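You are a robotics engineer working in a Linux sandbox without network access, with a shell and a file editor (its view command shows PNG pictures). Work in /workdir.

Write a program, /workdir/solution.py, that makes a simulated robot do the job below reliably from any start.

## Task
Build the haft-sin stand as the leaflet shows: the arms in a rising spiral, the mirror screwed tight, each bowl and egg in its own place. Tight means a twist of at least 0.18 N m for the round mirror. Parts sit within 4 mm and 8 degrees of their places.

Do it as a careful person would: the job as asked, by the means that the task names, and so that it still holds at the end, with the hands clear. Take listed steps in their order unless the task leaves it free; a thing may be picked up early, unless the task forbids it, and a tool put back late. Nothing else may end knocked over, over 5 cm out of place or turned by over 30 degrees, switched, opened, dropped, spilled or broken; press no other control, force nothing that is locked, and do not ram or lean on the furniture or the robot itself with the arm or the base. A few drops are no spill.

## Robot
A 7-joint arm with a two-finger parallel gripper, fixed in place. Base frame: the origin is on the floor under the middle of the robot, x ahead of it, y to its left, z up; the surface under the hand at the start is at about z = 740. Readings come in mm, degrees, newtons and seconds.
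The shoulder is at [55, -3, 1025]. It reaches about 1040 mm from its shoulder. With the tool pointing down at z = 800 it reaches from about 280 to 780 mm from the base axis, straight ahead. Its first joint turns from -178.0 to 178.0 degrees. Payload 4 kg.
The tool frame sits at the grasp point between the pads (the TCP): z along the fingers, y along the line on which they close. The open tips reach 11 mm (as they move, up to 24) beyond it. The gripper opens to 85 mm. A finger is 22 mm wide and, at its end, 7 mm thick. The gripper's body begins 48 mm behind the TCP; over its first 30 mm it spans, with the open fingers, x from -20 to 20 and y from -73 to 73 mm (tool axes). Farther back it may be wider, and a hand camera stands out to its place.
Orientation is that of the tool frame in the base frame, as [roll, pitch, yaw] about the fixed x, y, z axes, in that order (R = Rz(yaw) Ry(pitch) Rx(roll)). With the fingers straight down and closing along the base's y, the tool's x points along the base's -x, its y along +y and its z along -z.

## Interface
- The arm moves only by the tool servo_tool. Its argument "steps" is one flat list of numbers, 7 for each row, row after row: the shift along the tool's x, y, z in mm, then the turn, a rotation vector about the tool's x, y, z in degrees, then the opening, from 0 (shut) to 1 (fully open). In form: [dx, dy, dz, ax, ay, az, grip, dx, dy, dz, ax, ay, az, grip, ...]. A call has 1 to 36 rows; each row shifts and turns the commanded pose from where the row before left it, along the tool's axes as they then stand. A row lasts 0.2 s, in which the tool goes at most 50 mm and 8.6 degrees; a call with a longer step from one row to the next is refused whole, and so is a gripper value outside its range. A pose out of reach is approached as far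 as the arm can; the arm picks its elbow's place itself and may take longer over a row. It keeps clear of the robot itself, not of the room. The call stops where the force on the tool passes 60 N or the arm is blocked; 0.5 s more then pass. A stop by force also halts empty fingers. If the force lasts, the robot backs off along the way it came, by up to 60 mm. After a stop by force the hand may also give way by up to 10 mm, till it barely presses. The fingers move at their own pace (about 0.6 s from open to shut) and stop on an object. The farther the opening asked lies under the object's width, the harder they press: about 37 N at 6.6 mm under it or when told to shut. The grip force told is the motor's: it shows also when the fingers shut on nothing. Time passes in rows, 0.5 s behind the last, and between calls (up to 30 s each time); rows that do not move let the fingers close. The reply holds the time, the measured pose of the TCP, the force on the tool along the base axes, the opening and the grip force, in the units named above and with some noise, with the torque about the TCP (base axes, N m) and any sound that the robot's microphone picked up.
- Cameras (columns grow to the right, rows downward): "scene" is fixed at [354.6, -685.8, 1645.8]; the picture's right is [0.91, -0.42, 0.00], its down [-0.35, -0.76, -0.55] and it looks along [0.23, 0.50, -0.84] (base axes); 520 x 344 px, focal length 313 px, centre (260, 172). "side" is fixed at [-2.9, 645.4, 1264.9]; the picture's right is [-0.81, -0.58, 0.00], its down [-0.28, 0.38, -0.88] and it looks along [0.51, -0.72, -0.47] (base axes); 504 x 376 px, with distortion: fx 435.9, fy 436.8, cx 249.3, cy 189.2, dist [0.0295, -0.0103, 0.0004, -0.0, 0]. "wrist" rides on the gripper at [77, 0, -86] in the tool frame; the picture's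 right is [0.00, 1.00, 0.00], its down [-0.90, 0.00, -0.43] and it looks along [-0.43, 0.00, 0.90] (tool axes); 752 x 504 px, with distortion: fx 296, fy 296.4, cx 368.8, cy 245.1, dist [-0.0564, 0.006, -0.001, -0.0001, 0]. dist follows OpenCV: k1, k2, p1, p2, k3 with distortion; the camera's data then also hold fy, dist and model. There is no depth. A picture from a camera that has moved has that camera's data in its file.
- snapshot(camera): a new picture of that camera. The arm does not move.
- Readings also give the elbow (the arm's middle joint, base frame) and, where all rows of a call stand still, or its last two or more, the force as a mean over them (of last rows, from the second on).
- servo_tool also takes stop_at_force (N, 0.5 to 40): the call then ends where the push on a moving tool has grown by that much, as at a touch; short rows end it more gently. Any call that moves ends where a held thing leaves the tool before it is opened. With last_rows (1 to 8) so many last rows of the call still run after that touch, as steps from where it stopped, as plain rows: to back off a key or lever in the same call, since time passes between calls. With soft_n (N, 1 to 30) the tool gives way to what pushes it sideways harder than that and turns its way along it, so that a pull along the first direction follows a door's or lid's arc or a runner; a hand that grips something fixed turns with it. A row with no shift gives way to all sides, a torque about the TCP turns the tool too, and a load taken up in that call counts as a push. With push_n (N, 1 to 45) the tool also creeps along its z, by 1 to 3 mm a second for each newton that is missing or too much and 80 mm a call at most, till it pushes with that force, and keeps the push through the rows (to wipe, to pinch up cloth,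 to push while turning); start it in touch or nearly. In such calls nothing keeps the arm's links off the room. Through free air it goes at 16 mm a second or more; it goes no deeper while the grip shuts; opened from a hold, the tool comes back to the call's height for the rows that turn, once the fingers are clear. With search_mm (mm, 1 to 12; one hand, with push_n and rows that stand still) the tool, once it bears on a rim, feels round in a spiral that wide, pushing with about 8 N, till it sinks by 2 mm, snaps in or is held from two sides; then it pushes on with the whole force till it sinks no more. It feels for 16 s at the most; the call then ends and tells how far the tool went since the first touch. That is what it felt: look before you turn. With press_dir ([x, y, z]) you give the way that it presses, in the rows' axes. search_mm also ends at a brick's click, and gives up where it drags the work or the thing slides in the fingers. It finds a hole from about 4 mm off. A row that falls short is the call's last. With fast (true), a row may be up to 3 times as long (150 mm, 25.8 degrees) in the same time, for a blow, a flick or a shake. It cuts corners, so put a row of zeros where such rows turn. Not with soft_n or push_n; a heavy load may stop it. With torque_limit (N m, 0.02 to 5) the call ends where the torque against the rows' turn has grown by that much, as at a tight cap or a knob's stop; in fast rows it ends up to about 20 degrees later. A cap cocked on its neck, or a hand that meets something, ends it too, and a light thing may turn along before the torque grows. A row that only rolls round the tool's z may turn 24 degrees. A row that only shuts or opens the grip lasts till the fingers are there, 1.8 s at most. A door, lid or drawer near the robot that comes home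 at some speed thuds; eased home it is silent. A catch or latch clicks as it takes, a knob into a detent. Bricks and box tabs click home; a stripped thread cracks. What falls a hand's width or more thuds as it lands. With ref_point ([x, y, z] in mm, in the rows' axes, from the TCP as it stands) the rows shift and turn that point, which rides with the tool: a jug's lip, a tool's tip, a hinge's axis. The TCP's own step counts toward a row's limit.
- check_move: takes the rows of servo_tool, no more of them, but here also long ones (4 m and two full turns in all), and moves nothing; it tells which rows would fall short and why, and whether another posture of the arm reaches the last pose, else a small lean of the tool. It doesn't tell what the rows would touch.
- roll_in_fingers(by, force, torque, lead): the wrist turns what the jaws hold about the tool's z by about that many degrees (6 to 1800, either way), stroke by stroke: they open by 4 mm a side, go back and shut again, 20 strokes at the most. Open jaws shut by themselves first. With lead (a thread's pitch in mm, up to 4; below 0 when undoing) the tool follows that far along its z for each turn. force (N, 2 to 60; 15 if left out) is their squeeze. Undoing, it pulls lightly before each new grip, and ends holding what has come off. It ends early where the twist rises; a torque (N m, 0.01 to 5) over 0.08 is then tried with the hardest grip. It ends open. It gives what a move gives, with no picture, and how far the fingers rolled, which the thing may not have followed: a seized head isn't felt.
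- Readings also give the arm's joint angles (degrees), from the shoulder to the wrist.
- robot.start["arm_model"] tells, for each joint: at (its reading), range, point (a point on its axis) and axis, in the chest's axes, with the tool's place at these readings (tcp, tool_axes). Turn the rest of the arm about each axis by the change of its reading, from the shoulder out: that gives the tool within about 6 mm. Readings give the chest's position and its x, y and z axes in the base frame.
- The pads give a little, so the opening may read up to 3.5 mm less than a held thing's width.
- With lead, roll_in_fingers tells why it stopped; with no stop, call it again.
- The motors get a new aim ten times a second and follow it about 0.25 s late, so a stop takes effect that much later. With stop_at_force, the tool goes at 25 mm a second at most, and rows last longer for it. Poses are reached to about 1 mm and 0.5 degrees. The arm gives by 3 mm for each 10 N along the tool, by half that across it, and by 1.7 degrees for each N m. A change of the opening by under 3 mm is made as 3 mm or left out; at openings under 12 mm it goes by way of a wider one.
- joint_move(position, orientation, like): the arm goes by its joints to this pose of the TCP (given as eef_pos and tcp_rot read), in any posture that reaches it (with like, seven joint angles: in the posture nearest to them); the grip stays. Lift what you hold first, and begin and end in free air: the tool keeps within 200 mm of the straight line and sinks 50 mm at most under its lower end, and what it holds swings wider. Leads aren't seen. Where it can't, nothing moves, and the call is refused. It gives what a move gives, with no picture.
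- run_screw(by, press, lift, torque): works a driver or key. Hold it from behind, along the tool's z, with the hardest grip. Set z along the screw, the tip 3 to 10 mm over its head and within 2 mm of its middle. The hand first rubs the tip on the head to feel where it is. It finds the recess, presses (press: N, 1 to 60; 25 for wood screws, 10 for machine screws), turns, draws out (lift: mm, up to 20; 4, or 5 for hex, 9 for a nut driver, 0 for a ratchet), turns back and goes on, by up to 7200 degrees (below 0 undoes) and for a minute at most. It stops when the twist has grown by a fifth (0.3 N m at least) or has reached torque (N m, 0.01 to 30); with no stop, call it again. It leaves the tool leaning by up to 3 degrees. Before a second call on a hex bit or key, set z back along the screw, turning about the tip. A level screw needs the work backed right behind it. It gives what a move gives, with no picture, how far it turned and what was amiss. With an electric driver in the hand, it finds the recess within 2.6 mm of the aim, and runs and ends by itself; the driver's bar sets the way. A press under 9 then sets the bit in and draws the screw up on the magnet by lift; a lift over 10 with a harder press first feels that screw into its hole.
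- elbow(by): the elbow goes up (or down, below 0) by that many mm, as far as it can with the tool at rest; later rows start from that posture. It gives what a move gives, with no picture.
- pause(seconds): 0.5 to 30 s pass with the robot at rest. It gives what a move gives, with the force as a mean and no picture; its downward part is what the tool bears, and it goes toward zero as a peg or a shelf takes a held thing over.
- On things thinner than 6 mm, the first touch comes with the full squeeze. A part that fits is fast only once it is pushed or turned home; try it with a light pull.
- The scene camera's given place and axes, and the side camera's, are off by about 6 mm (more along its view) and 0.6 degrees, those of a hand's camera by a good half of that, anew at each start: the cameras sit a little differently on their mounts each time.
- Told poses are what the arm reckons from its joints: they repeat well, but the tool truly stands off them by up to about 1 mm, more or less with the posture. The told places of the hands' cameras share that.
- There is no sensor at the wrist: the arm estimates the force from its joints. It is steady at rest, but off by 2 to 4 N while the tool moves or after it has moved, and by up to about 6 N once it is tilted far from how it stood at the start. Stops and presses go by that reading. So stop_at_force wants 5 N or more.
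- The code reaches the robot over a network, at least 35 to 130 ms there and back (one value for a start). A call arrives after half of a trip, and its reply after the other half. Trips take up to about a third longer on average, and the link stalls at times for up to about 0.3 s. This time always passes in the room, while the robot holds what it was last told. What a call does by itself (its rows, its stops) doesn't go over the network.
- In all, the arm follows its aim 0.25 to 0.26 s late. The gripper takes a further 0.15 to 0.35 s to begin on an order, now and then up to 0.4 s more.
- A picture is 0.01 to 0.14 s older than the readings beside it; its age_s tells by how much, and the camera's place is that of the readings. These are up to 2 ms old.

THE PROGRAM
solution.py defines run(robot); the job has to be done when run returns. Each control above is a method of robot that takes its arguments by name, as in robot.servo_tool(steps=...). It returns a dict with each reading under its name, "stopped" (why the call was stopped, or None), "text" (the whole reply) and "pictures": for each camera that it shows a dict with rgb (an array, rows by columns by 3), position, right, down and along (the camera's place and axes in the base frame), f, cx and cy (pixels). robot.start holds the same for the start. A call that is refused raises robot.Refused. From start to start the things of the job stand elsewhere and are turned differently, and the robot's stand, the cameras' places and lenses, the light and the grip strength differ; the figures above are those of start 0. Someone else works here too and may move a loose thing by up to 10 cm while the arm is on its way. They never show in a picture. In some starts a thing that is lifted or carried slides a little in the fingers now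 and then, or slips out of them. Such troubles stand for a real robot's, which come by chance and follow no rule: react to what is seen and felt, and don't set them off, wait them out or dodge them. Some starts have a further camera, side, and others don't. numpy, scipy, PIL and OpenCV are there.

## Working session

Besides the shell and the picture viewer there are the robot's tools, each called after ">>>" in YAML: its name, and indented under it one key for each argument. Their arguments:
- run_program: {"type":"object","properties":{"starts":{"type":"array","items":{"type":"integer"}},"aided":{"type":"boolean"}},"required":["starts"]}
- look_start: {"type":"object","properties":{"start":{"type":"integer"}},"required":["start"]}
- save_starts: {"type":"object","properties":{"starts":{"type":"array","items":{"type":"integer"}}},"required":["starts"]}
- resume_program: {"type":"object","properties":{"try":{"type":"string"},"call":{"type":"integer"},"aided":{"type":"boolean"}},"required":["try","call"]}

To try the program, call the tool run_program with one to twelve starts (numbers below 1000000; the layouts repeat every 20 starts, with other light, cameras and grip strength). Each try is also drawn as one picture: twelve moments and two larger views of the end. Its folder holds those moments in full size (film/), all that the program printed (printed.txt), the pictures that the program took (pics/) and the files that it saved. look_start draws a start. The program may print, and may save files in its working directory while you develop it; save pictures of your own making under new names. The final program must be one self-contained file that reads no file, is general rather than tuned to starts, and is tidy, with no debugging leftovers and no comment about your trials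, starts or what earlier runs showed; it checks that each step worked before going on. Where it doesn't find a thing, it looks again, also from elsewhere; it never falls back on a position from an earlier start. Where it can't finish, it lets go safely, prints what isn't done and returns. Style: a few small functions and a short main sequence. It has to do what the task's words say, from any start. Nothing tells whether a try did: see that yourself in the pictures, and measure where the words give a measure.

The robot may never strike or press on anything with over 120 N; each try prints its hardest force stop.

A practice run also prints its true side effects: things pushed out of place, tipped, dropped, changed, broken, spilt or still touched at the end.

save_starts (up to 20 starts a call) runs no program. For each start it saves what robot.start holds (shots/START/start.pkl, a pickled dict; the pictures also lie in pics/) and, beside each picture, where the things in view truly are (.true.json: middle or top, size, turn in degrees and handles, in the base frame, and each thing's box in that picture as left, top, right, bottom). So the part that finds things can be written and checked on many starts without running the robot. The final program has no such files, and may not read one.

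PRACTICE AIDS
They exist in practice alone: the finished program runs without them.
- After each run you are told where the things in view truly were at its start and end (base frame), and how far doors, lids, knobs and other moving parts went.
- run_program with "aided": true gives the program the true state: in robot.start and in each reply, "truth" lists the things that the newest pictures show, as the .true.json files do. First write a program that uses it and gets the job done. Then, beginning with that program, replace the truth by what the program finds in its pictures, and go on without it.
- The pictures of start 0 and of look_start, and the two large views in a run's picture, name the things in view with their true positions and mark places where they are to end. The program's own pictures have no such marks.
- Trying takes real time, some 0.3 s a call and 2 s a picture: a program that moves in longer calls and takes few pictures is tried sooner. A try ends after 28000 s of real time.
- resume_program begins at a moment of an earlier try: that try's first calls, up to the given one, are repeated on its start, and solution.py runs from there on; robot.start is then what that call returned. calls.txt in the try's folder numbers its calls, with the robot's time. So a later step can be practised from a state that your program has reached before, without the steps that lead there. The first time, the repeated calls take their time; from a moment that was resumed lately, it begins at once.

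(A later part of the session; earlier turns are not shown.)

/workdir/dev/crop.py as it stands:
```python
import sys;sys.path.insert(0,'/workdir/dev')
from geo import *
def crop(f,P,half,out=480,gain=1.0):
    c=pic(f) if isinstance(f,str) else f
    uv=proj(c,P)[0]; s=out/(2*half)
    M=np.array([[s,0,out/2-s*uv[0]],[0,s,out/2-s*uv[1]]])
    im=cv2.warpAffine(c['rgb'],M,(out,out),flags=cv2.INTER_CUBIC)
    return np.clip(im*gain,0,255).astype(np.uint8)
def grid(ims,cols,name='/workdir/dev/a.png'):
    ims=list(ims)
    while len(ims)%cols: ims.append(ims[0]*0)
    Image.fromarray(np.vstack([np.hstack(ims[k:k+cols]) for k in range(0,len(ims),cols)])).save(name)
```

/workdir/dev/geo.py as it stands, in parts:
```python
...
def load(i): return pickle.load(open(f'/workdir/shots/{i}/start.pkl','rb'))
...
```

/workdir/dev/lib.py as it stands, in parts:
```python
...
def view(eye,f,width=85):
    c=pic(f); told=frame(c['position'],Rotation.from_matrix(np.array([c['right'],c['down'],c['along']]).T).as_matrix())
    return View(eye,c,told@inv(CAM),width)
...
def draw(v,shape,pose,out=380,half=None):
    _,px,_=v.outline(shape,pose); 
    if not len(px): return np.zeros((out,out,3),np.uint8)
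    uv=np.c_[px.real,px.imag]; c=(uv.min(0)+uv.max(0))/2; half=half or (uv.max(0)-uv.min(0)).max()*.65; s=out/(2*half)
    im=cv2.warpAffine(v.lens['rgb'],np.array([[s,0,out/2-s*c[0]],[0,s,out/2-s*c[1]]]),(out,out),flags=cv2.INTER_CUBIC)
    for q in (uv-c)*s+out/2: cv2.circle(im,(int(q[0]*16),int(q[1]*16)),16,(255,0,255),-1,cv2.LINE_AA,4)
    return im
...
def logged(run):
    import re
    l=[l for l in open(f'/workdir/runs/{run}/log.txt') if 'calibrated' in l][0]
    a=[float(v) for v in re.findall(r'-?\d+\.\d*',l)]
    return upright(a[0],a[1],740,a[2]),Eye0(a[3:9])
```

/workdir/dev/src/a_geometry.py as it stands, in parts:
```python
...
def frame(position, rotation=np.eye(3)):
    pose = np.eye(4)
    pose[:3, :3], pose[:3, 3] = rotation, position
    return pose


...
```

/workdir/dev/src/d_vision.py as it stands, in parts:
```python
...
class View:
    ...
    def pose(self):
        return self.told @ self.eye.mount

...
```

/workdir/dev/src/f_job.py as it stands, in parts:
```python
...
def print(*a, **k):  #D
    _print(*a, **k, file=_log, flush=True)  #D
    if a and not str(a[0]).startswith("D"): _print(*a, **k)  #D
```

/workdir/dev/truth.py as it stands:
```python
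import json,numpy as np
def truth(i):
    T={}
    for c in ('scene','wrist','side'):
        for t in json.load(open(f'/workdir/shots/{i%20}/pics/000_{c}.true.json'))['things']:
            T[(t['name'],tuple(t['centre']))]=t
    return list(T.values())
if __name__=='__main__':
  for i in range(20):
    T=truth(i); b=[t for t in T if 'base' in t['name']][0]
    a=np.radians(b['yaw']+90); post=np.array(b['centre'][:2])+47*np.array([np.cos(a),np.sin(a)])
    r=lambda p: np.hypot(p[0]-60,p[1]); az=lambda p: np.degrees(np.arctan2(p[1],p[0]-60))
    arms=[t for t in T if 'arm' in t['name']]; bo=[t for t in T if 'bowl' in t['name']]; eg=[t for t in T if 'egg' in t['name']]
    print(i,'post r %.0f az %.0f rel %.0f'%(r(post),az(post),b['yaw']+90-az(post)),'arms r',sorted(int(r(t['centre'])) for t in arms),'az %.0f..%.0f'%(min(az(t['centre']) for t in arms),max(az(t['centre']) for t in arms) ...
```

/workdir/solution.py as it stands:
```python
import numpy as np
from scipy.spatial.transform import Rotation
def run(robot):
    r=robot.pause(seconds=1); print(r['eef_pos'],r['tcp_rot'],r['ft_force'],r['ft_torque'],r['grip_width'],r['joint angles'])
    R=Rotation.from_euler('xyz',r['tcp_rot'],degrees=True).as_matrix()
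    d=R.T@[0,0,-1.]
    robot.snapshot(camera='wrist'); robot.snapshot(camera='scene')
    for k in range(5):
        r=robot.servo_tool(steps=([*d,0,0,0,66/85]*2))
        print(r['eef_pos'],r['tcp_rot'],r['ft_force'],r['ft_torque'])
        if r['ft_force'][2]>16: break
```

```bash
cd /workdir; cat dev/src/f_job.py; cat dev/lib.py
```

```text
# ---------------------------------------------------------------- planning a grasp

def grasp(shape, side=0, lean=0):
    """The tool's pose in the frame of a part that it holds."""
    x, z, depth = shape.pinch
    rotation = pointing(side, lean)
    z = max(z, 1.5 - depth * rotation[2, 2] + 11 * abs(rotation[2, 0]))
    return frame([x, 0, z] + (depth - tip_reach(shape.width)) * rotation[:, 2], rotation)


def grasps(shape):
    leans = [0] if shape is MIRROR else range(-40, 41, 5) if shape is ARM else range(-24, 25, 6)
    return [grasp(shape, side, lean) for side in ((0, 180) if shape is ARM else (0,)) for lean in leans]


def run_in(part, pose):
    """From how high above this pose the part has to come straight down; it may have to clear the post."""
    return 895 - pose[2, 3] if part.shape in (ARM, MIRROR) and pose[2, 3] > 770 else 22


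def awkwardness(scene, part, pose, hold):
    """The cost of holding the part at this pose and of going straight up from there; inf if it can't be done."""
    hand, tool = scene.hand, pose @ hold
    if not (hand.posture(tool) and hand.posture(lifted(tool, run_in(part, pose)), 3)):
        return np.inf
    points, solids = hand_points(part.shape.gap), scene.solids(part, tool[:3, 3])
    way = [hand.eased(lifted(tool, height)) for height in (0, 30, 70, 120)]
    room = min([clearance(apply(p, points), solids) for p in way] + [apply(tool, points[points[:, 2] < -45])[:, 2].min() - 765])
    overhang = (points @ tool[:3, :3].T @ (-scene.base.pose[:3, 0] - 0.36 * UP)).max()  # toward the leaflet
    tipping = norm(change_between(tool, way[-1])[3:])
    leaning = np.degrees(np.arccos(min(1, -tool[2, 2])))
    return np.inf if room < 1.5 else max(0, 9 - room) ** 2 + 0.3 * max(0, overhang - 35) + 0.3 * (tipping + leaning)


def easiest(scene, part, pose, hold):
    """The cost and the pose of the easiest among the turns of the part that come to the same."""
    poses = [pose @ upright(0, 0, 0, yaw) for yaw in range(0, 360, max(10, part.shape.turns.stop))]
    costs = [awkwardness(scene, part, p, hold) + 0.005 * abs(scene.hand.polar(p @ hold)[5]) for p in poses]
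    return min(costs), poses[np.argmin(costs)]


def costs(scene, parts, goals):
    """For each part, goal and grasp the cost of the move."""
    holds = grasps(parts[0].shape)
    picks = [[easiest(scene, part, part.pose, hold)[0] for hold in holds] for part in parts]
    puts = [[easiest(scene, parts[0], goal, hold)[0] for hold in holds] for goal in goals]
    return np.array(picks)[:, None] + np.array(puts)


# ---------------------------------------------------------------- handling the parts

class Builder:
    def __init__(self, robot):
        self.hand = Hand(robot)
        self.scene = Scene(self.hand)
        self.look = self.scene.eye.look
        self.holding, self.held = None, None  # the part in the fingers, and its pose in the tool frame
        self.vacated = []                     # the poses at which parts were picked up

    def locate(self, part, views, span):
        score, pose = best_fit(views, part.shape, around(part.pose, span))
        print("D   locate", round(score, 2), change_between(part.pose, pose)[[0, 1, 5]])  #D
        if support(views[-1:], part.shape, pose) < 0.33:
            raise Trouble(f"{part.name} is not where it was")
        part.pose = pose

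    def pick(self, part, hold):
        hand, shape = self.hand, part.shape
        cost, part.pose = easiest(self.scene, part, part.pose, hold)
        print("D pick", part.name, round(cost, 1), hand.polar(part.pose @ hold).round())  #D
        hand.jaws(85)
        hand.travel(lifted(part.pose @ hold, 85))
        views = [self.look()]
        self.locate(part, views, 6)
        hand.jaws(shape.gap)
        hand.expect(hand.slide(lifted(part.pose @ hold, 80)))
        hand.expect(hand.slide(part.pose @ hold, 4, stop_at_force=10))
        self.locate(part, views + [self.look()], 1.5)
        hand.expect(hand.slide(part.pose @ hold, 1))
        hand.jaws(0)
        print("D   grip", hand.width, hand.reply["grasp_force"], change_between(part.pose @ hold, hand.pose))  #D
        if abs(hand.width - shape.width) > 3.5:
            raise Trouble(f"the fingers did not get {part.name}")
        self.holding, self.held = part, inv(hold)
        self.vacated.append(part.pose)

    def check_hold(self):
        """Measures how the part lies in the fingers, and gives the picture."""
        part, view = self.holding, self.look()
        pose, pivot = view.tool @ self.held, frame([part.shape.pinch[0], 0, part.shape.pinch[1]])
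        score, best = best_fit([view], part.shape, [pose], (3, 0.5, 0, 0, 0, 0))
        slips = [pose @ pivot @ nudge([x, 0, z, 0, tilt, 0]) @ inv(pivot)
                 for x in range(-6, 7, 3) for z in range(-12, 4, 3) for tilt in range(-15, 16, 5)]
        slip_score, slipped = best_fit([view], part.shape, slips, (5, 0.5, 3, 0, 4, 0), (8, 4, 2.5, 1.5))
        print("D   hold", round(score, 2), change_between(pose, best)[:2], round(slip_score, 2), change_between(pose, slipped)[[0, 2, 4]], self.hand.width)  #D
        if slip_score > score + 0.1:
            score, best = slip_score, slipped
        if score < 0.28 or abs(self.hand.width - part.shape.width) > 5:
            raise Trouble(f"{part.name} is not held well")
        part.pose, self.held = best, inv(view.tool) @ best
        return view

    def lower(self, goal):
        """Lowers the held part slowly till it bears on something; gives how far that is above the goal."""
        hand, tool = self.hand, goal @ inv(self.held)
        while (above := hand.pose[2, 3] - tool[2, 3]) > -6:
            if not hand.slide(lifted(tool, above - 34 if above > 46 else 12 if above > 23 else -12), 1, stop_at_force=9):
                break
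        print("D   lower", round(hand.pose[2, 3] - tool[2, 3], 1), change_between(tool, hand.pose), hand.reply["ft_force"], bool(hand.reply["stopped"]))  #D
        return hand.pose[2, 3] - tool[2, 3]

    def insert(self, place):
        """Brings the held part to a place, given in the frame of the base, and seats it."""
        hand, part, base = self.hand, self.holding, self.scene.base
        rise = run_in(part, base.pose @ place)
        print("D insert", hand.polar(base.pose @ place @ inv(self.held)).round(), round(awkwardness(self.scene, part, base.pose @ place, inv(self.held)), 1))  #D
        hand.travel(lifted(base.pose @ place @ inv(self.held), rise))
        self.scene.check_base([self.check_hold()])
        for _ in range(2):
            hand.expect(hand.slide(lifted(base.pose @ place @ inv(self.held), rise), 2))
        print("D   hover", change_between(lifted(base.pose @ place @ inv(self.held), rise), hand.pose))  #D
        goal = base.pose @ place
        if part.shape is ARM:
            hand.slide(lifted(goal @ inv(self.held), rise - 30), 1, stop_at_force=9)
            print("D   entry", hand.reply["ft_force"], hand.reply["ft_torque"], bool(hand.reply["stopped"]))  #D
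            self.check_hold()
            if part.pose[2, 2] < np.cos(np.radians(5)):
                raise Trouble("an arm catches on the post")
        for _ in range(3):
            if self.lower(goal) < 4.5:
                return goal
            hand.servo([[0] * 6] * 3, push_n=8, search_mm=4, press_dir=(-hand.pose[2, :3]).tolist())
            print("D   search", str(hand.reply["stopped"])[:150])  #D
            goal[:2, 3] = (hand.pose @ self.held)[:2, 3]
        raise Trouble(f"{part.name} does not go home")

    def let_go(self, part, rise=60):
        self.holding = None
        self.hand.jaws(part.shape.gap)
        self.hand.expect(self.hand.slide(lifted(self.hand.pose, rise), 10))

    def set_down(self, spot):
        """Puts the held part on a free spot of the tray."""
        part = self.holding
        self.hand.slide(lifted(self.hand.pose, max(0, TRANSIT - self.hand.pose[2, 3])))
        self.check_hold()
        spot = easiest(self.scene, part, spot, inv(self.held))[1]
        self.hand.travel(lifted(spot @ inv(self.held), 25))
        self.lower(spot)
        part.pose = spot
        self.let_go(part)

    def fetch(self, part, goal):
        """Picks the part up in a grasp that suits the goal; if there is none, it is first set down nearer."""
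        if part.pose is None:
            raise Trouble(f"{part.name} is not to be seen")
        options = costs(self.scene, [part], [goal])[0, 0]
        if np.isinf(options.min()):
            spots = [s for s in self.vacated if self.scene.room(part, s) > 10 and norm(s[:2, 3] - part.pose[:2, 3]) > 50]
            detours = costs(self.scene, [part], spots)[0] if spots else options[None]
            usable = np.flatnonzero(np.isfinite(detours.min(1)))
            if not len(usable):
                raise Trouble(f"there is no way to grasp {part.name}")
            k = min(usable, key=lambda k: self.hand.polar(spots[k])[0])
            self.pick(part, grasps(part.shape)[detours[k].argmin()])
            self.set_down(spots[k])
            options = costs(self.scene, [part], [goal])[0, 0]
        if np.isinf(options.min()):
            raise Trouble(f"there is no way to grasp {part.name}")
        self.pick(part, grasps(part.shape)[options.argmin()])

    def add(self, part, place):
        """Takes a part to its place on the stand, and looks whether it sits there."""
        base = self.scene.base
        self.fetch(part, base.pose @ place)
        place = inv(base.pose) @ easiest(self.scene, part, base.pose @ place, inv(self.held))[1]
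        self.insert(place)
        part.pose = base.pose @ place
        self.let_go(part)
        score, pose = best_fit([self.look()], part.shape, [part.pose], (2, 2, 0, 0, 0, 3))
        print("D   placed", round(score, 2), change_between(part.pose, pose))  #D
        if score < 0.25 or norm(pose[:3, 3] - part.pose[:3, 3]) > 4:
            raise Trouble(f"{part.name} does not sit in its place")
        part.placed = True

    def add_arm(self, level):
        """The arm for this level is chosen so that the remaining ones are within reach, too."""
        places = [upright(0, 0, 36 + 14 * k, k * 360 / 7) for k in range(level, 7)]
        arms = [arm for arm in self.scene.arms[level:] if arm.pose is not None]
        if not arms:
            raise Trouble("no further arm is to be seen")
        table = costs(self.scene, arms, [self.scene.base.pose @ p for p in places[:len(arms)]]).min(2)
        arm = arms[linear_sum_assignment(np.minimum(table, 1000 - np.arange(len(arms))).T)[1][0]]
        self.scene.arms.remove(arm)
        self.scene.arms.insert(level, arm)
        self.add(arm, places[0])

    def add_bowl(self, level):
        place = inv(self.scene.base.pose) @ self.scene.arms[level].pose @ frame([82, 0, 7])
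        self.add(self.scene.bowls[level], upright(*place[:3, 3]))

    def add_egg(self, egg):
        self.add(egg, upright(137, EGG_HOLES[egg.name], 12))

    def wound_back(self, pose):
        """Of the mirror's two alike poses, the one from which the wrist can turn it clockwise the farther."""
        yaw = self.hand.polar(pose @ grasp(MIRROR))[5]
        return pose if -15 < yaw <= 165 else pose @ upright(0, 0, 0, 180)

    def stroke(self, free):
        """Turns the mirror clockwise by up to half a turn; True once it is tight.

        free collects the twist that is read while it still turns freely.
        """
        hand, left, step = self.hand, min(180, self.hand.polar(self.hand.pose)[5] + 165), 30
        while left > 1:
            step = min(step, left)
            hand.expect(hand.servo([[0, 0, 0, 0, 0, step / 4]] * 4, push_n=4))
            left -= step
            twist = hand.twist(3)
            if len(free) > 8 and twist > np.median(free) + 0.15:
                twist = hand.twist(10)
            rise = twist - np.median(free) if len(free) > 8 else 0
            print("D %.2f" % twist, end=" ")  #D
            if rise > 0.4:
                print("D tight", np.median(free), hand.reply["tcp_rot"], hand.pose[2, 3])  #D
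                return True
            step = 8 if rise > 0.15 else 30
            free.append(twist)
        print("D z", hand.pose[2, 3], hand.reply["ft_force"], hand.width)  #D
        return False

    def leave_mirror(self):
        """Lets go, rises clear of the disc, and looks how it stands."""
        mirror, base = self.scene.mirror, self.scene.base
        foot = frame([*base.pose[:2, 3], (self.hand.pose @ self.held)[2, 3]])
        yaw = heading((self.hand.pose @ self.held)[:, 0])
        self.let_go(mirror, 82)
        score, pose = best_fit([self.look()], MIRROR, [foot @ upright(0, 0, 0, yaw + lag) for lag in range(-10, 41, 5)],
                               (1, 1, 1, 0, 0, 10))
        mirror.pose, mirror.placed = foot @ upright(0, 0, 0, heading(pose[:, 0])), score > 0.3
        print("D   mirror", round(score, 2), pose[:3, 3] - foot[:3, 3], "z, lag, facing", np.array([foot[2, 3], wrap(heading(pose[:, 0]) - yaw), (heading(pose[:, 0]) - heading(base.pose[:, 0])) % 180 - 90]))  #D
        if not mirror.placed:
            raise Trouble("the mirror is not on the post")

    def add_mirror(self):
        """It is set on so that it ends facing the front after its four turns and a bit."""
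        hand, mirror, base, free = self.hand, self.scene.mirror, self.scene.base, []
        if not mirror.placed:
            goal = self.wound_back(base.pose @ upright(0, 0, 138, 168))
            self.fetch(mirror, goal)
            self.insert(inv(base.pose) @ goal)
            self.stroke(free)
            self.leave_mirror()
        for _ in range(14):
            tool = self.wound_back(mirror.pose) @ grasp(MIRROR)
            hand.travel(lifted(tool, 82), tool[2, 3] + 82)
            hand.expect(hand.slide(tool, 4, stop_at_force=10))
            hand.jaws(0)
            if abs(hand.width - MIRROR.width) > 3.5:
                raise Trouble("the fingers did not get the mirror")
            self.held = inv(grasp(MIRROR))
            tight = self.stroke(free)
            self.leave_mirror()
            if tight:
                return
        raise Trouble("the mirror does not get tight")

    def clear_hand(self):
        """Sets down what is still held, and raises the hand."""
        hand, part = self.hand, self.holding
        if part and hand.width > part.shape.width / 2:
            self.set_down(self.vacated[-1])
        self.holding = None
        hand.jaws(max(hand.opening, hand.width + 10) if hand.width < 75 else 85)
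        hand.slide(lifted(hand.pose, max(0, TRANSIT - hand.pose[2, 3])))

    def attempt(self, step, *arguments):
        """Does a step; where it fails, looks for everything anew and tries again."""
        for tries_left in range(3, -1, -1):
            try:
                return step(*arguments)
            except Trouble as trouble:
                print("Trouble:", trouble)
                print("D time", self.hand.reply["time_s"], self.hand.pose[:3, 3], self.hand.width)  #D
                if not tries_left:
                    raise
                self.clear_hand()
                self.scene.find_all()


def run(robot):
    builder = Builder(robot)
    scene = builder.scene
    try:
        scene.find_all()
        for level in range(7):
            builder.attempt(builder.add_arm, level)
        builder.attempt(builder.add_mirror)
        builder.attempt(scene.measure_arms)
        for level in range(7):
            builder.attempt(builder.add_bowl, level)
        for egg in scene.eggs:
            builder.attempt(builder.add_egg, egg)
        print("The stand is built.")
    except Trouble as trouble:
        print(f"Not done: {trouble}. Not in place:", ", ".join(p.name for p in scene.parts if not p.placed))
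    builder.clear_hand()
    scene.views_of_stand(40, 90, [(0, 10, 230), (0, 25, 230)])  #D
np.set_printoptions(precision=1, suppress=True, linewidth=200)  #D
def xy(p): return np.array([*p[:2, 3], heading(p[:, 0])])  #D
_log = open("log.txt", "w")  #D
_print = print  #D
def print(*a, **k):  #D
    _print(*a, **k, file=_log, flush=True)  #D
    if a and not str(a[0]).startswith("D"): _print(*a, **k)  #D
import sys,glob,json,time; sys.path.insert(0,'/workdir/dev')
exec(compile("".join(l for f in sorted(glob.glob("/workdir/dev/src/*.py")) for l in open(f) if not (l.startswith(("_log","_print","def print","    _print","    if a and not")))),"solution.py","exec"))
from geo import pic
from crop import grid
from truth import truth
np.set_printoptions(precision=2,suppress=True,linewidth=160)
class Eye0: 
    def __init__(s,e=None): s.mount=np.eye(4) if e is None else nudge(np.array(e))
CAM=frame([77,0,-86],Rotation.from_matrix(np.array([[0,1,0],[-.9026,0,-.4305],[-.4305,0,.9026]]).T).as_matrix())
def view(eye,f,width=85):
    c=pic(f); told=frame(c['position'],Rotation.from_matrix(np.array([c['right'],c['down'],c['along']]).T).as_matrix())
    return View(eye,c,told@inv(CAM),width)
def files(run): return sorted(glob.glob(f'/workdir/runs/{run}/pics/*wrist.png'),key=lambda f:int(f.split('/')[-1].split('_')[0]))
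def draw(v,shape,pose,out=380,half=None):
    _,px,_=v.outline(shape,pose); 
    if not len(px): return np.zeros((out,out,3),np.uint8)
    uv=np.c_[px.real,px.imag]; c=(uv.min(0)+uv.max(0))/2; half=half or (uv.max(0)-uv.min(0)).max()*.65; s=out/(2*half)
    im=cv2.warpAffine(v.lens['rgb'],np.array([[s,0,out/2-s*c[0]],[0,s,out/2-s*c[1]]]),(out,out),flags=cv2.INTER_CUBIC)
    for q in (uv-c)*s+out/2: cv2.circle(im,(int(q[0]*16),int(q[1]*16)),16,(255,0,255),-1,cv2.LINE_AA,4)
    return im
def xyyaw(p): return np.array([*p[:3,3],heading(p[:3,0])])
def six(p): return np.r_[p[:3,3],Rotation.from_matrix(p[:3,:3]).as_rotvec(degrees=True)]
def snaps(run,t0,t1):
    T=[float(l.split()[1]) for l in open(f'/workdir/runs/{run}/calls.txt') if 'snapshot' in l]
    return [f for f,t in zip(files(run)[1:],T) if t0<=t<=t1]
def logged(run):
    import re
    l=[l for l in open(f'/workdir/runs/{run}/log.txt') if 'calibrated' in l][0]
    a=[float(v) for v in re.findall(r'-?\d+\.\d*',l)]
    return upright(a[0],a[1],740,a[2]),Eye0(a[3:9])
```

```bash
cd /workdir; ls runs | tail -50; ls dev; cat dev/v15.py | head -60; cat dev/snaps.py dev/mont.py dev/crop.py dev/truth.py
```

```text
013_start0
014_start0
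015_start0
016_start0
017_start0
018_start0
019_start0
020_start20
020_start21
020_start22
020_start23
020_start24
020_start25
020_start26
020_start27
020_start28
020_start29
021_start21
022_start21
023_start40
023_start41
023_start42
023_start44
023_start45
023_start48
023_start51
023_start54
024_start0
025_start1
025_start2
025_start3
025_start4
025_start5
025_start6
026_start3
027_start2
028_start2
029_start2
030_start2
031_start10
031_start11
031_start12
031_start13
031_start14
031_start15
031_start16
031_start7
031_start8
031_start9
032_start10
a.png
b.png
bowlviews.pkl
build.sh
collect.py
crop.py
fit0.py
found40.pkl
found41.pkl
found42.pkl
found44.pkl
found45.pkl
found48.pkl
found51.pkl
found54.pkl
geo.py
leaf.py
lf.py
lib.py
lib0.py
logf.py
m1.py
m2.py
m3.py
m4.py
m_scene.png
m_wrist.png
mont.py
motion.py
o1.txt
o2.txt
pl.py
probe.py
snaps.py
src
t1.py
t2.py
testhead.py
truth.py
v1.py
v10.py
v11.py
v12.py
v13.py
v14.py
v15.py
v2.py
v3.py
v4.py
v5.py
v6.py
v7.py
v8.py
v9.py
from lib import *
import pickle
from scipy.optimize import minimize
D=pickle.load(open('bowlviews.pkl','rb'))
def data(n):
    out=[]
    for run,f,P,w in D[n]:
        v=view(logged(run)[1],f,w); s,p=best_fit([v],BOWL,[frame(P)],(1,1,0,0,0,0),(2.5,1.5))
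        if s>0.35: out.append((v,p))
    print(n,len(out)); return out
def sh(e): return Shape(e,[],[],range(1))
def apple(x):
    R,zc,H,p,k=x; t=np.radians(np.arange(-80,81,5)); c,s=np.cos(t),np.sin(t); z=np.sign(s)*abs(s)**(2/p)
    return lathe(R*c**(2/p)*(1+k*z),zc+H*z)
def opt(n,mk,x0,steps):
    d=data(n)
    f=lambda x:-np.mean([support([v],S,p) for S in [sh(mk(x))] for v,p in d])
    r=minimize(f,x0,method='Nelder-Mead',options=dict(initial_simplex=np.vstack([x0,x0+np.diag(steps)]),maxfev=150)); print(n,r.x,r.fun,f(x0))
    return d,sh(mk(r.x))
ims=[]
for n,mk,x0,st in [('apple',apple,np.array([20.5,43,18,2.5,-.05]),[1,2,2,.4,.08]),
                   ('garlic',lambda x:lathe([x[0],x[1],x[1],x[2],x[3]],[x[4],x[4]+3,x[5],x[5]+3,x[6]]),np.array([17,19.5,17,4,29,40,52.]),[2,1,1.5,2,2,2,2]),
                   ('sprouts',lambda x:circle(0,0,x[1],x[0],1,.6),np.array([24,42.]),[1,2])]:
    d,S=opt(n,mk,x0,st)
    ims+=[draw(v,S,p,300,half=45*296/norm(v.pose[:3,3]-p[:3,3]-30*UP)) for v,p in d[:5]]
grid(ims,5)
import sys,glob
# snaps.py run t0 t1 -> files of snapshots in the time range
run=sys.argv[1]; t0,t1=map(float,sys.argv[2:4])
F=sorted(glob.glob(f'/workdir/runs/{run}/pics/*wrist.png'),key=lambda f:int(f.split('/')[-1].split('_')[0]))[1:]
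T=[float(l.split()[1]) for l in open(f'/workdir/runs/{run}/calls.txt') if 'snapshot' in l]
print(*[f for f,t in zip(F,T) if t0<=t<=t1])
import sys; from PIL import Image
# mont.py cols scale files...
cols=int(sys.argv[1]); sc=float(sys.argv[2]); ims=[Image.open(f).convert('RGB') for f in sys.argv[3:]]
ims=[i.resize((int(i.width*sc),int(i.height*sc)),Image.LANCZOS) for i in ims]
w=max(i.width for i in ims); h=max(i.height for i in ims)
o=Image.new('RGB',(w*cols,h*((len(ims)+cols-1)//cols)))
for k,i in enumerate(ims): o.paste(i,(w*(k%cols),h*(k//cols)))
o.save('/workdir/dev/a.png')
import sys;sys.path.insert(0,'/workdir/dev')
from geo import *
def crop(f,P,half,out=480,gain=1.0):
    c=pic(f) if isinstance(f,str) else f
    uv=proj(c,P)[0]; s=out/(2*half)
    M=np.array([[s,0,out/2-s*uv[0]],[0,s,out/2-s*uv[1]]])
    im=cv2.warpAffine(c['rgb'],M,(out,out),flags=cv2.INTER_CUBIC)
    return np.clip(im*gain,0,255).astype(np.uint8)
def grid(ims,cols,name='/workdir/dev/a.png'):
    ims=list(ims)
    while len(ims)%cols: ims.append(ims[0]*0)
    Image.fromarray(np.vstack([np.hstack(ims[k:k+cols]) for k in range(0,len(ims),cols)])).save(name)
import json,numpy as np
def truth(i):
    T={}
    for c in ('scene','wrist','side'):
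        for t in json.load(open(f'/workdir/shots/{i%20}/pics/000_{c}.true.json'))['things']:
            T[(t['name'],tuple(t['centre']))]=t
    return list(T.values())
if __name__=='__main__':
  for i in range(20):
    T=truth(i); b=[t for t in T if 'base' in t['name']][0]
    a=np.radians(b['yaw']+90); post=np.array(b['centre'][:2])+47*np.array([np.cos(a),np.sin(a)])
    r=lambda p: np.hypot(p[0]-60,p[1]); az=lambda p: np.degrees(np.arctan2(p[1],p[0]-60))
    arms=[t for t in T if 'arm' in t['name']]; bo=[t for t in T if 'bowl' in t['name']]; eg=[t for t in T if 'egg' in t['name']]
    print(i,'post r %.0f az %.0f rel %.0f'%(r(post),az(post),b['yaw']+90-az(post)),'arms r',sorted(int(r(t['centre'])) for t in arms),'az %.0f..%.0f'%(min(az(t['centre']) for t in arms),max(az(t['centre']) for t in arms)),'rel',sorted(int((t['yaw']-az(t['centre'])+180)%360-180) for t in arms),'bowls r %.0f..%.0f az %.0f'%(min(r(t['centre']) for t in bo),max(r(t['centre']) for t in bo),min(az(t['centre']) for t in bo)),'egg %.0f %.0f'%(r(eg[0]['centre']),az(eg[0]['centre'])))
```

View /workdir/start0/pics/000_scene.png

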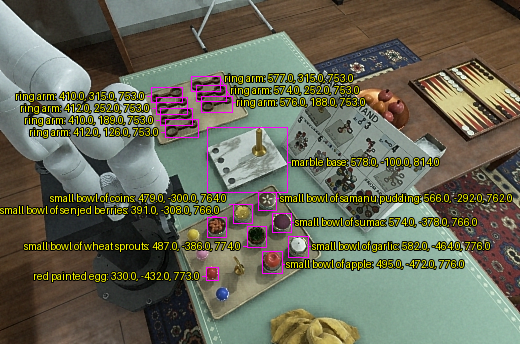

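```bash
cd /workdir; ls runs/031_start10 runs/031_start10/film; cat runs/031_start10/printed.txt | head; sed -n 1,400p runs/031_start10/log.txt | cut -c1-170 | sed -n '1,30p;100,200p'; cat dev/v14.py
```

```text
runs/031_start10:
calls.txt
film
film.png
log.txt
pics
printed.txt
solution.py

runs/031_start10/film:
00_0s.png
01_79s.png
02_130s.png
03_218s.png
04_354s.png
05_554s.png
06_851s.png
07_1107s.png
08_1362s.png
09_1608s.png
10_1982s.png
11_2329s.png
Trouble: a move was stopped (stopped in row 20: the force on the tool changed by as much as was asked; the commanded pose now lies on the row's line, as far along as the tool got)
The stand is built.
D base [0.9 0.9 0.3 0.3 0.3]
D calibrated [576.2 -20.1 169.4] [ 1.8 -0.7 -4.1  0.1 -0.2 -0.1] 0.89
D arm 0.73 [343.5 262.8   2.3]; D arm 0.72 [ 430.9  329.5 -177.7]; D arm 0.7 [ 592.2  399.  -177.8]; D arm 0.69 [504.8 332.4   2.3]; D arm 0.69 [338.5 389.1   2.2]; D arm
D egg 0.85 [ 337.  -460.2    0. ]; D egg 0.85 [ 336.1 -334.     0. ]; D egg 0.82 [ 335.9 -270.7    0. ]; D egg 0.81 [ 336.4 -397.6    0. ]; 
D yellow egg 9; D blue egg 10; D red egg 4; D pink egg 8; 
D uts 0.79 [ 583.8 -276.7    0. ]; D uts 0.78 [ 583.7 -363.     0. ]; D uts 0.71 [ 495.5 -278.1    0. ]; D uts 0.69 [ 584.3 -450.2    0. ]; D uts 0.69 [ 405.4 -276.8    0
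D sprouts 5; D samanu 5; D senjed 4; D garlic 9; D apple 4; D sumac 6; D coins 6; 
D ror 0.58 [ 408.5 -420.6   90.6]; 
D pick an arm 3.7 [461.  45. 774. 180.  10. 137.]
D   locate 0.68 [ 0.2  0.1 -0.1]
D   locate 0.6 [-0.1 -0.5  0. ]
D   grip 10.0 21.6 [-0.   0.   1.   0.3 -0.3 -0.1]
D insert [471.  -1. 804. 180.  10. 171.] 3.1
D   hold 0.72 [ 0.1 -0.2] 0.72 [0.3 0.4 0. ] 10.0
D   base 484 0.89 [ 0.1  0.2 -0. ] 0.89 [ 0.2  0.2 -0. ]
D   hover [ 0.1 -0.5 -0.4  0.4 -0.3  0.1]
D   entry [4.2, -0.4, 3.7] [0.16, 0.16, 0.04] False
D   hold 0.68 [-0.3 -0.1] 0.7 [-0.2  0.7  0.1] 10.0
D   lower -1.3 [-0.1  0.2  1.4  0.  -0.2  0.2] [1.5, -0.6, 4.0] True
D   placed 0.57 [ 1.1 -0.   0.   0.   0.  -0.3]
D pick an arm 0.7 [630.  39. 772. 180.   0. 143.]
D   locate 0.7 [ 0.  -0.1  0.1]
D   locate 0.62 [-0.  -0.2 -0. ]
D   grip 10.0 22.1 [-0.4  0.   0.2 -0.3 -0.   0. ]
D insert [ 486.   -6.  816.  180.    0. -133.] 5.3
D   hold 0.66 [-0.  -0.5] 0.66 [-0.1  0.3  0.3] 10.0
D   base 526 0.91 [-0.1  0.  -0. ] 0.91 [-0.1  0.  -0. ]
D   hover [ 0.4  0.1 -0.9 -0.  -0.2 -0.3]
D   entry [-0.2, -0.6, 1.6] [0.13, -0.02, 0.05] False
D   hold 0.67 [ 0.2 -0.2] 0.67 [0.2 0.4 0.2] 10.0
D   hover [ 0.1  0.6  0.5 -0.2 -0.   0.1]
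D   lower -0.6 [ 0.1  0.2  0.6  0.2 -0.1  0.1] [1.7, -0.6, 1.5] True
D 0.16 D -0.01 D 0.04 D -0.03 D 0.09 D 0.03 D z 908.9 [-0.4, -0.3, 3.0] 28.0
D   mirror 0.54 [ 0.2 -0.1 -0.1] z, lag, facing [876.9  -1.8  76.3]
D -0.07 D 0.01 D -0.03 D 0.11 D 0.10 D -0.00 D z 908.3 [0.8, -1.3, 5.1] 28.0
D   mirror 0.55 [ 0.4 -0.1  0.6] z, lag, facing [876.3   0.9  77.2]
D -0.02 D -0.06 D -0.04 D -0.01 D 0.05 D 0.13 D z 907.6 [2.8, -1.6, 3.4] 28.0
D   mirror 0.56 [ 0.1 -0.1  0.6] z, lag, facing [875.6   0.3  77.8]
D 0.00 D -0.02 D -0.03 D 0.01 D -0.02 D -0.03 D z 906.9 [0.0, 0.1, 3.2] 28.0
D   mirror 0.55 [ 0.2 -0.2  0.9] z, lag, facing [874.9   0.8  78.9]
D 0.04 D 0.04 D -0.10 D -0.02 D 0.06 D -0.01 D z 906.6 [0.8, -2.3, 6.0] 28.0
D   mirror 0.56 [ 0.3 -0.1  0.3] z, lag, facing [874.6  -0.4  78.4]
D -0.05 D -0.01 D -0.02 D -0.07 D -0.04 D -0.06 D z 905.8 [2.2, -1.6, 3.7] 28.0
D   mirror 0.51 [0.4 0.  0.7] z, lag, facing [873.8   1.1  79.6]
D 0.04 D -0.08 D -0.04 D -0.01 D 0.04 D 0.00 D z 905.4 [2.6, -2.2, 7.1] 28.0
D   mirror 0.53 [ 0.4 -0.4  0.6] z, lag, facing [873.4  -0.8  78.9]
D -0.04 D 0.04 D 0.03 D -0.10 D 0.01 D -0.04 D z 904.8 [3.4, -0.2, 5.8] 28.0
D   mirror 0.53 [ 0.3 -0.3  0.7] z, lag, facing [872.8   0.2  79.1]
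D -0.05 D 0.17 D 0.03 D 0.16 D 0.39 D 0.36 D 0.46 D tight -0.006666666666666667 [-179.8, 0.0, 37.3] 906.4
D   mirror 0.67 [ 0.3 -0.  -0.4] z, lag, facing [874.4  32.9  -9.3]
D   base 1148 0.85 [-0.  0. -0.] 0.85 [-0.  0. -0.]
D arm 0.66 [ 0.1 -0.1  0.  -0.  -0.1  0.1]
D arm 0.76 [-0.2 -0.3  0.   0.  -0.5 -0.3]
D arm 0.78 [-0.3 -0.   0.  -0.  -0.  -0.8]
D arm 0.83 [-0.3  0.1  0.   0.   0.  -1. ]
D arm 0.83 [-0.1  0.3  0.   0.   0.1 -1.7]
D arm 0.87 [-0.1  0.4  0.  -0.   0.1 -2.3]
D arm 0.77 [-0.1  0.5  0.   0.   0.2 -2.5]
D pick sprouts 2.8 [ 568.  -40.  787.  180.    0. -160.]
D   locate 0.61 [-6.   0.5  0. ]
D   locate 0.43 [-0.9 -0.6  0. ]
D   grip 56.0 21.5 [ 0.3  0.3 -0.2  0.1 -0.  -0.1]
D insert [ 435.   -1.  824.  180.    0. -160.] 4.6
D   hold 0.25 [ 0.1 -0.6] 0.45 [ 1.6 -4.2 -8.4] 56.0
D   base 544 0.84 [-0.1 -0.1 -0. ] 0.84 [-0.1 -0.1 -0. ]
D   hover [0.  0.1 0.1 0.1 0.  0.2]
D   lower -1.9 [-3.8 -0.6  2.5  0.1 -0.8 -0. ] [2.4, -0.9, 2.3] True
D   placed 0.58 [0.7 0.4 0.  0.  0.  0. ]
D pick samanu 3.3 [591. -28. 787. 180.   6. 168.]
D   locate 0.79 [0.3 1.  0. ]
Trouble: a move was stopped (stopped in row 20: the force on the tool changed by as much as was asked; the commanded pose now lies on the row's line, as far along as the 
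D time 1443.8 [ 582.1 -276.4  797.4] 66.4
D base 0.62 [0.  0.2 0.  0.  0.  0. ]
D egg 0.86 [ 337.3 -460.1    0. ]; D egg 0.85 [ 335.8 -334.1    0. ]; D egg 0.82 [ 335.6 -270.8    0. ]; D egg 0.82 [ 336.6 -397.5    0. ]; 
D yellow egg 9; D blue egg 7; D red egg 9; D pink egg 8; 
D anu 0.81 [ 583.3 -363.2    0. ]; D anu 0.76 [ 406.4 -277.9    0. ]; D anu 0.75 [ 560.8 -296.7    0. ]; D anu 0.73 [ 495.4 -278.3    0. ]; D anu 0.71 [ 584.1 -450.4    0
D samanu 4; D senjed 4; D garlic 8; D apple 4; D sumac 6; D coins 5; 
D pick samanu 5.0 [581. -31. 787. 180.   6. 161.]
D   locate 0.73 [-0.2  0.6 -0. ]
D   locate 0.79 [ 0.1 -0.  -0. ]
D   grip 56.0 21.7 [ 0.6 -0.5  0.1 -0.  -0.1 -0.3]
D insert [458.  -9. 839. 180.   6. 169.] 3.6
D   hold 0.81 [-0.8 -0.6] 0.8 [ 0.3  1.  -0.5] 56.0
D   base 574 0.85 [ 0.3  0.  -0.1] 0.85 [ 0.3  0.  -0.1]
D   hover [-0.2 -0.1  0.1 -0.2  0.4  0. ]
D   lower -3.0 [ 0.2 -0.1  3.   0.2 -0.1 -0.2] [1.0, -2.5, 1.2] True
D   placed 0.85 [ 1.6  0.1  0.   0.   0.  -0. ]
D pick senjed 0.7 [ 444.  -39.  787.  180.    0. -131.]
D   locate 0.84 [-0.1  0.9 -0. ]
D   locate 0.84 [-0.1 -0.2 -0. ]
D   grip 55.2 21.6 [-0.2 -0.5  0.1  0.3  0.1 -0. ]
D insert [528. -11. 852. 180.   0. 160.] 0.0
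D   hold 0.71 [ 0.2 -0.2] 0.71 [0.  0.1 0.4] 55.2
D   base 120 0.85 [ 0.   0.2 -0.2] 0.85 [ 0.   0.2 -0.2]
D   hover [-0.2  0.4  0.4  0.   0.  -0. ]
D   lower -2.4 [ 0.2  0.7  2.4  0.   0.  -0. ] [-1.2, -2.1, 3.4] True
D   placed 0.75 [ 1.  -0.7  0.   0.   0.   0. ]
D pick garlic 0.8 [ 691.  -41.  787.  180.    0. -159.]
D   locate 0.77 [ 0.3 -0.2  0. ]
D   locate 0.72 [-0.1 -0.1  0. ]
D   grip 56.0 22.1 [ 0.1 -0.  -0.4 -0.3 -0.3  0.1]
D insert [ 585.   -7.  866.  180.    0. -154.] 0.6
D   hold 0.55 [-0.5 -0.3] 0.56 [-0.8 -0.2  0.2] 56.0
D   base 193 0.84 [-0.4 -0.2  0.2] 0.84 [-0.4 -0.2  0.2]
D   hover [-0.6  0.1 -0.6 -0.1 -0.1 -0.1]
D   lower -1.9 [-0.4 -0.4  1.9  0.1 -0.2 -0. ] [0.5, -1.8, 2.8] True
D   placed 0.78 [ 0.4  0.6  0.   0.   0.  -0. ]
D pick apple 0.6 [ 627.  -46.  787.  180.    0. -124.]
D   locate 0.66 [-3.7  0.1 -0. ]
D   locate 0.61 [ 3.8 -0.  -0. ]
D   grip 55.2 21.4 [ 0.6  0.2 -0.2 -0.1 -0.   0.1]
D insert [596.  -0. 880. 180.   0. 130.] 2.6
D   hold 0.52 [-0.3  0.1] 0.51 [ 0.6  0.6 -0.8] 55.2
D   base 154 0.79 [ 0.2  0.  -0. ] 0.79 [ 0.2  0.1 -0. ]
D   hover [-0.4  0.4 -0.   0.   0.   0.4]
D   lower -1.8 [-0.1  0.1  1.8  0.   0.  -0.1] [-1.4, -0.6, 3.4] True
D   placed 0.53 [ 0.6  0.2  0.   0.   0.  -0. ]
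D pick sumac 2.5 [ 636.  -35.  787.  180.    6. -135.]
D   locate 0.84 [-0.3  0.8 -0. ]
D   locate 0.84 [ 0.2  0.  -0. ]
D   grip 55.2 21.8 [-0.6 -0.3 -0.1  0.1  0.1 -0.2]
D insert [553.   6. 894. 180.   6. 114.] 5.8
D   hold 0.77 [ 0.7 -0.1] 0.76 [ 1.5  1.1 -0.1] 55.2
D   base 412 0.81 [-0.  -0.2 -0. ] 0.81 [-0.  -0.2 -0. ]
D   hover [ 0.9  0.3 -0.1  0.3 -0.1 -0.1]
D   lower -2.2 [ 0.9  0.6  2.1 -0.1  0.1 -0.1] [-0.4, -2.5, 3.2] True
D   placed 0.78 [ 1.6 -0.2  0.   0.   0.   0. ]
D pick coins 0.7 [ 517.  -33.  787.  180.    0. -137.]
D   locate 0.82 [ 0.3 -0.4 -0. ]
D   locate 0.83 [ 0.3 -0.1 -0. ]
D   grip 55.2 22.0 [ 0.3 -0.2  0.2 -0.3  0.1  0. ]
from lib import *
import pickle
from scipy.optimize import minimize
D={}
NAMES={'sprouts':'wheat sprouts','garlic':'garlic','apple':'apple','senjed':'senjed berries','coins':'coins','sumac':'sumac','samanu':'samanu pudding'}
for run in sorted(glob.glob('/workdir/runs/025_*')+glob.glob('/workdir/runs/031_*')):
    run=run.split('/')[-1]; s=int(run.split('start')[1])
    if s in (3,11): continue
    B,e=logged(run); T={t['name']:t for t in truth(s)}
    for f in files(run)[17:]:
        c=json.load(open(f[:-3]+'json'))
        told=frame(c['position'],Rotation.from_matrix(np.array([c['right'],c['down'],c['along']]).T).as_matrix()); tool=told@inv(CAM)
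        for n,m in NAMES.items():
            P=np.array([*T['small bowl of '+m]['centre'][:2],746.])
            if norm(tool[:2,3]-P[:2])<9 and tool[2,3]<880: D.setdefault(n,[]).append((run,f,P,85 if tool[2,3]>800 else 66))
pickle.dump(D,open('bowlviews.pkl','wb')); print({k:len(v) for k,v in D.items()})
```

```bash
cd /workdir; python - <<'E'
import pickle
D=pickle.load(open('dev/bowlviews.pkl','rb'))
for n in D: print(n,len(D[n]),[(r,f.split('/')[-1][:4],w) for r,f,P,w in D[n]][:8])
E
nproc; free -g
```

```text
sprouts 24 [('025_start1', '796_', 85), ('025_start1', '801_', 66), ('025_start2', '852_', 85), ('025_start2', '857_', 66), ('025_start4', '807_', 85), ('025_start4', '812_', 66), ('025_start5', '875_', 85), ('025_start6', '754_', 85)]
samanu 25 [('025_start1', '823_', 85), ('025_start1', '828_', 66), ('025_start2', '879_', 85), ('025_start2', '884_', 66), ('025_start4', '833_', 85), ('025_start4', '838_', 66), ('025_start5', '959_', 85), ('025_start5', '964_', 66)]
senjed 26 [('025_start1', '862_', 85), ('025_start1', '867_', 66), ('025_start2', '904_', 85), ('025_start2', '909_', 66), ('025_start4', '868_', 85), ('025_start4', '873_', 66), ('025_start5', '990_', 85), ('025_start5', '995_', 66)]
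garlic 26 [('025_start1', '903_', 85), ('025_start1', '908_', 66), ('025_start2', '932_', 85), ('025_start2', '937_', 66), ('025_start4', '906_', 85), ('025_start4', '912_', 66), ('025_start5', '1028', 85), ('025_start5', '1033', 66)]
apple 31 [('025_start1', '931_', 85), ('025_start1', '936_', 66), ('025_start2', '966_', 85), ('025_start2', '972_', 66), ('025_start4', '934_', 85), ('025_start4', '939_', 66), ('025_start5', '1056', 85), ('025_start5', '1061', 66)]
sumac 22 [('025_start1', '969_', 85), ('025_start1', '974_', 66), ('025_start2', '999_', 85), ('025_start2', '1004', 66), ('025_start4', '974_', 85), ('025_start4', '979_', 66), ('025_start6', '970_', 85), ('025_start6', '975_', 66)]
coins 22 [('025_start1', '1004', 85), ('025_start1', '1010', 66), ('025_start2', '1033', 85), ('025_start2', '1038', 66), ('025_start4', '1004', 85), ('025_start4', '1009', 66), ('025_start6', '1001', 85), ('025_start6', '1006', 66)]
2
               total        used        free      shared  buff/cache   available
Mem:               3           0           3           0           0           3
Swap:              0           0           0
```

```bash
cd /workdir/dev; cat > w1.py <<'E'
from lib import *
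import pickle
D=pickle.load(open('bowlviews.pkl','rb'))
ims=[]
for n in D:
    for run,f,P,w in D[n][:2]+D[n][10:12]:
        v=view(logged(run)[1],f,w)
        ims.append(draw(v,BOWL,frame(P),240,half=50*296/norm(v.pose[:3,3]-P-30*UP)))
grid([ims[i*4+j] for j in range(4) for i in range(7)],7)
E
OMP_NUM_THREADS=1 python w1.py
```

```text
(no output)
```

View /workdir/dev/a.png

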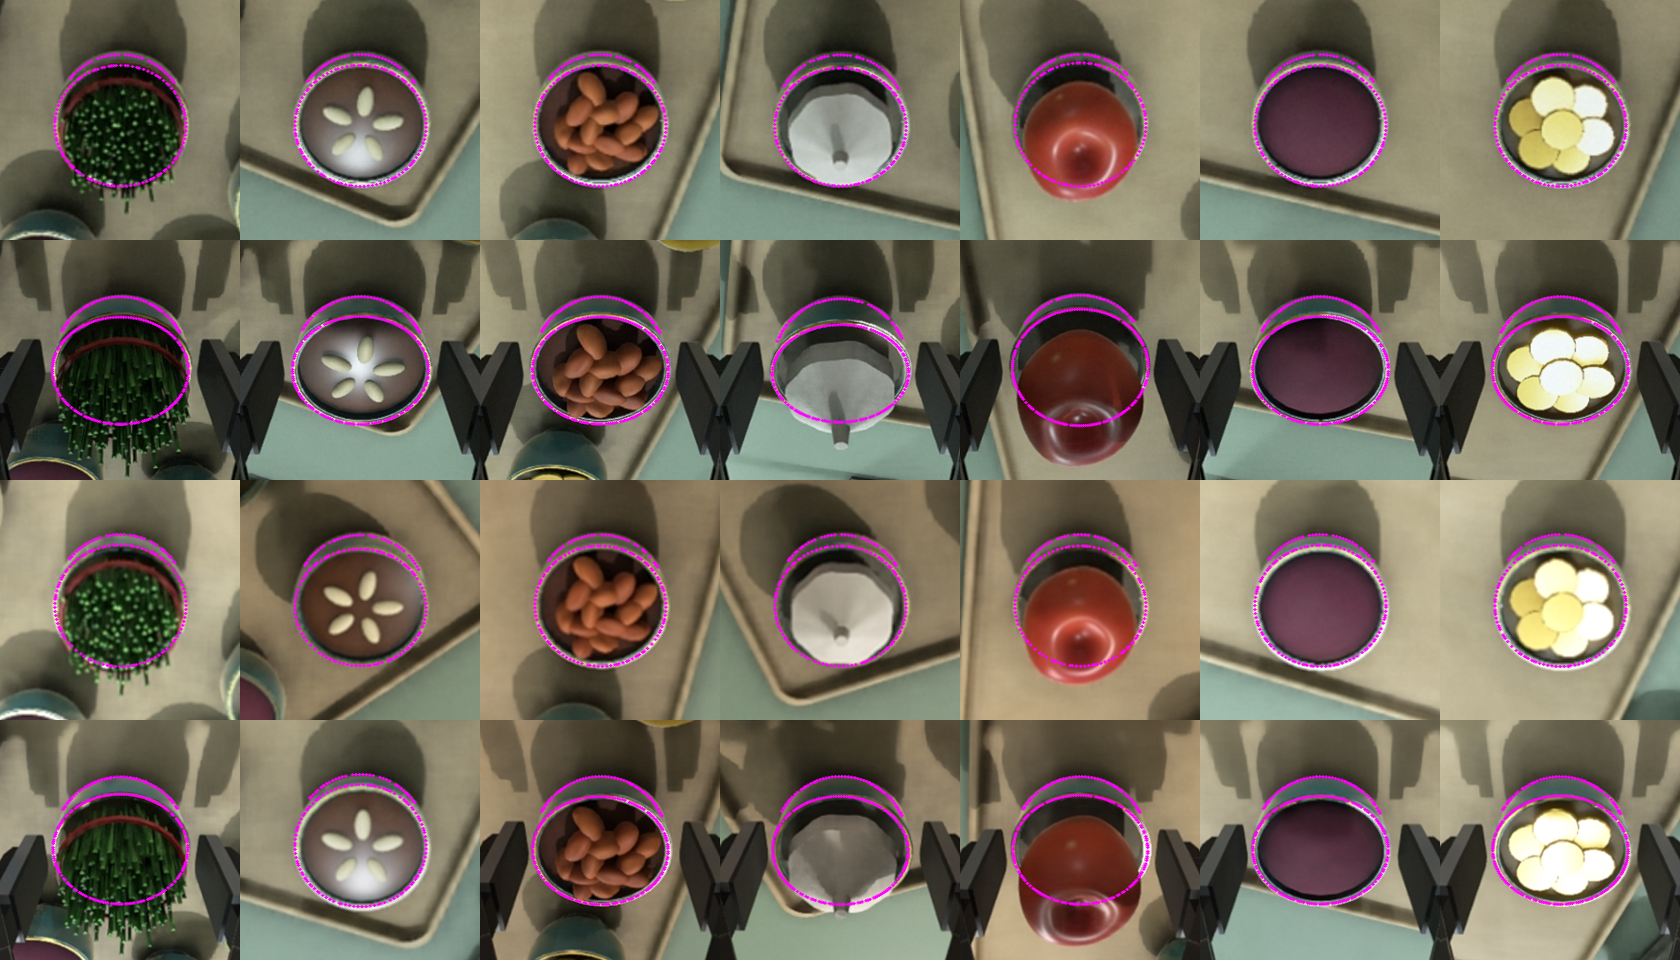

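```bash
cd /workdir; for r in 025_start3 031_start7; do echo == $r; grep -n -E "Trouble|time|pick|hold" runs/$r/log.txt | cut -c1-150 | awk '/Trouble/{c++} c<2' | tail -32; done; grep -n "left the tool" runs/*/calls.txt | cut -c1-200
```

```text
== 025_start3
9:D pick an arm 5.2 [539.  54. 774. 180.  15. 134.]
14:Trouble: a move was stopped (the held thing left the tool; the commanded pose is now the measured one)
15:D time 220.8 [ 569.9   91.8 1010.4] 0.0
35:D pick an arm 5.2 [457.  43. 774. 180.  15. 145.]
40:D   hold 0.14 [0.6 0.2] 0.65 [ 0.2 -8.3 -1.6] 10.0
== 031_start7
33:D pick an arm 2.2 [733.  78. 773. 180.   5. 150.]
38:D   hold 0.72 [-0.5  0.6] 0.73 [-0.4 -0.2 -0.3] 10.1
42:D   hold 0.76 [-0.1 -0.1] 0.76 [-0.1  0.  -0.3] 10.1
45:D pick an arm 0.7 [640.  90. 772. 180.   0. 137.]
50:D   hold 0.67 [0.5 0.2] 0.68 [ 0.4  0.4 -0. ] 10.1
54:D   hold 0.68 [-0.3  0. ] 0.69 [-0.4  0.3 -0.2] 10.1
57:D pick an arm 0.7 [562.  81. 772. 180.   0. 147.]
62:D   hold 0.37 [-0.6 -0.6] 0.74 [ 0.7 -7.  -0.7] 10.1
66:D   hold 0.76 [-0.4 -0.2] 0.76 [-0.3 -0.1  0. ] 10.1
69:D pick an arm 0.8 [709.  73. 772. 180.   0. 154.]
74:D   hold 0.68 [ 0.5 -0.7] 0.7 [0.6 0.8 0.1] 10.1
78:D   hold 0.72 [ 0.1 -0.1] 0.73 [0.1 0.3 0.1] 10.1
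81:D pick an arm 0.7 [602.  85. 772. 180.   0. 142.]
86:D   hold 0.5 [ 0.5 -0.5] 0.63 [-0.  -3.7  0. ] 10.1
90:D   hold 0.65 [0.3 0.4] 0.65 [ 0.3 -0.3 -0. ] 10.1
93:D pick the mirror 9.5 [551.  12. 778. 180.   0. -53.]
98:D   hold 0.52 [ 0.2 -0.2] 0.51 [0.5 0.6 0. ] 28.1
130:D pick sprouts 0.6 [ 595.   21.  787.  180.    0. -121.]
135:D   hold 0.16 [-2. -0.] 0.51 [ -5.6 -10.7  -7.6] 54.7
142:D pick samanu 0.7 [ 643.   32.  787.  180.    0. -132.]
147:D   hold 0.75 [ 1.7 -1. ] 0.74 [ 2.5  0.4 -0.8] 55.2
152:D pick senjed 0.6 [ 474.   25.  787.  180.    0. -125.]
157:D   hold 0.75 [-0.1  0.2] 0.74 [0.4 0.7 0. ] 55.2
162:D pick garlic 2.4 [ 713.   18.  787.  180.    6. -118.]
167:D   hold 0.53 [-0.5  0.8] 0.54 [ 0.8  0.7 -0.9] 55.2
172:D pick apple 2.4 [ 639.   14.  787.  180.    6. -114.]
177:D   hold 0.55 [1.4 0.3] 0.58 [ 1.1 -1.1 -0.5] 55.2
182:D pick sumac 0.6 [ 674.   25.  787.  180.    0. -125.]
187:D   hold 0.82 [0.9 0.5] 0.82 [ 1.6  0.4 -0.6] 55.2
192:D pick coins 0.6 [ 559.   29.  787.  180.    0. -129.]
197:Trouble: a move was stopped (the held thing left the tool; the commanded pose is now the measured one)
198:D time 1880.5 [ 353.7  380.2 1010.8] 0.0
```

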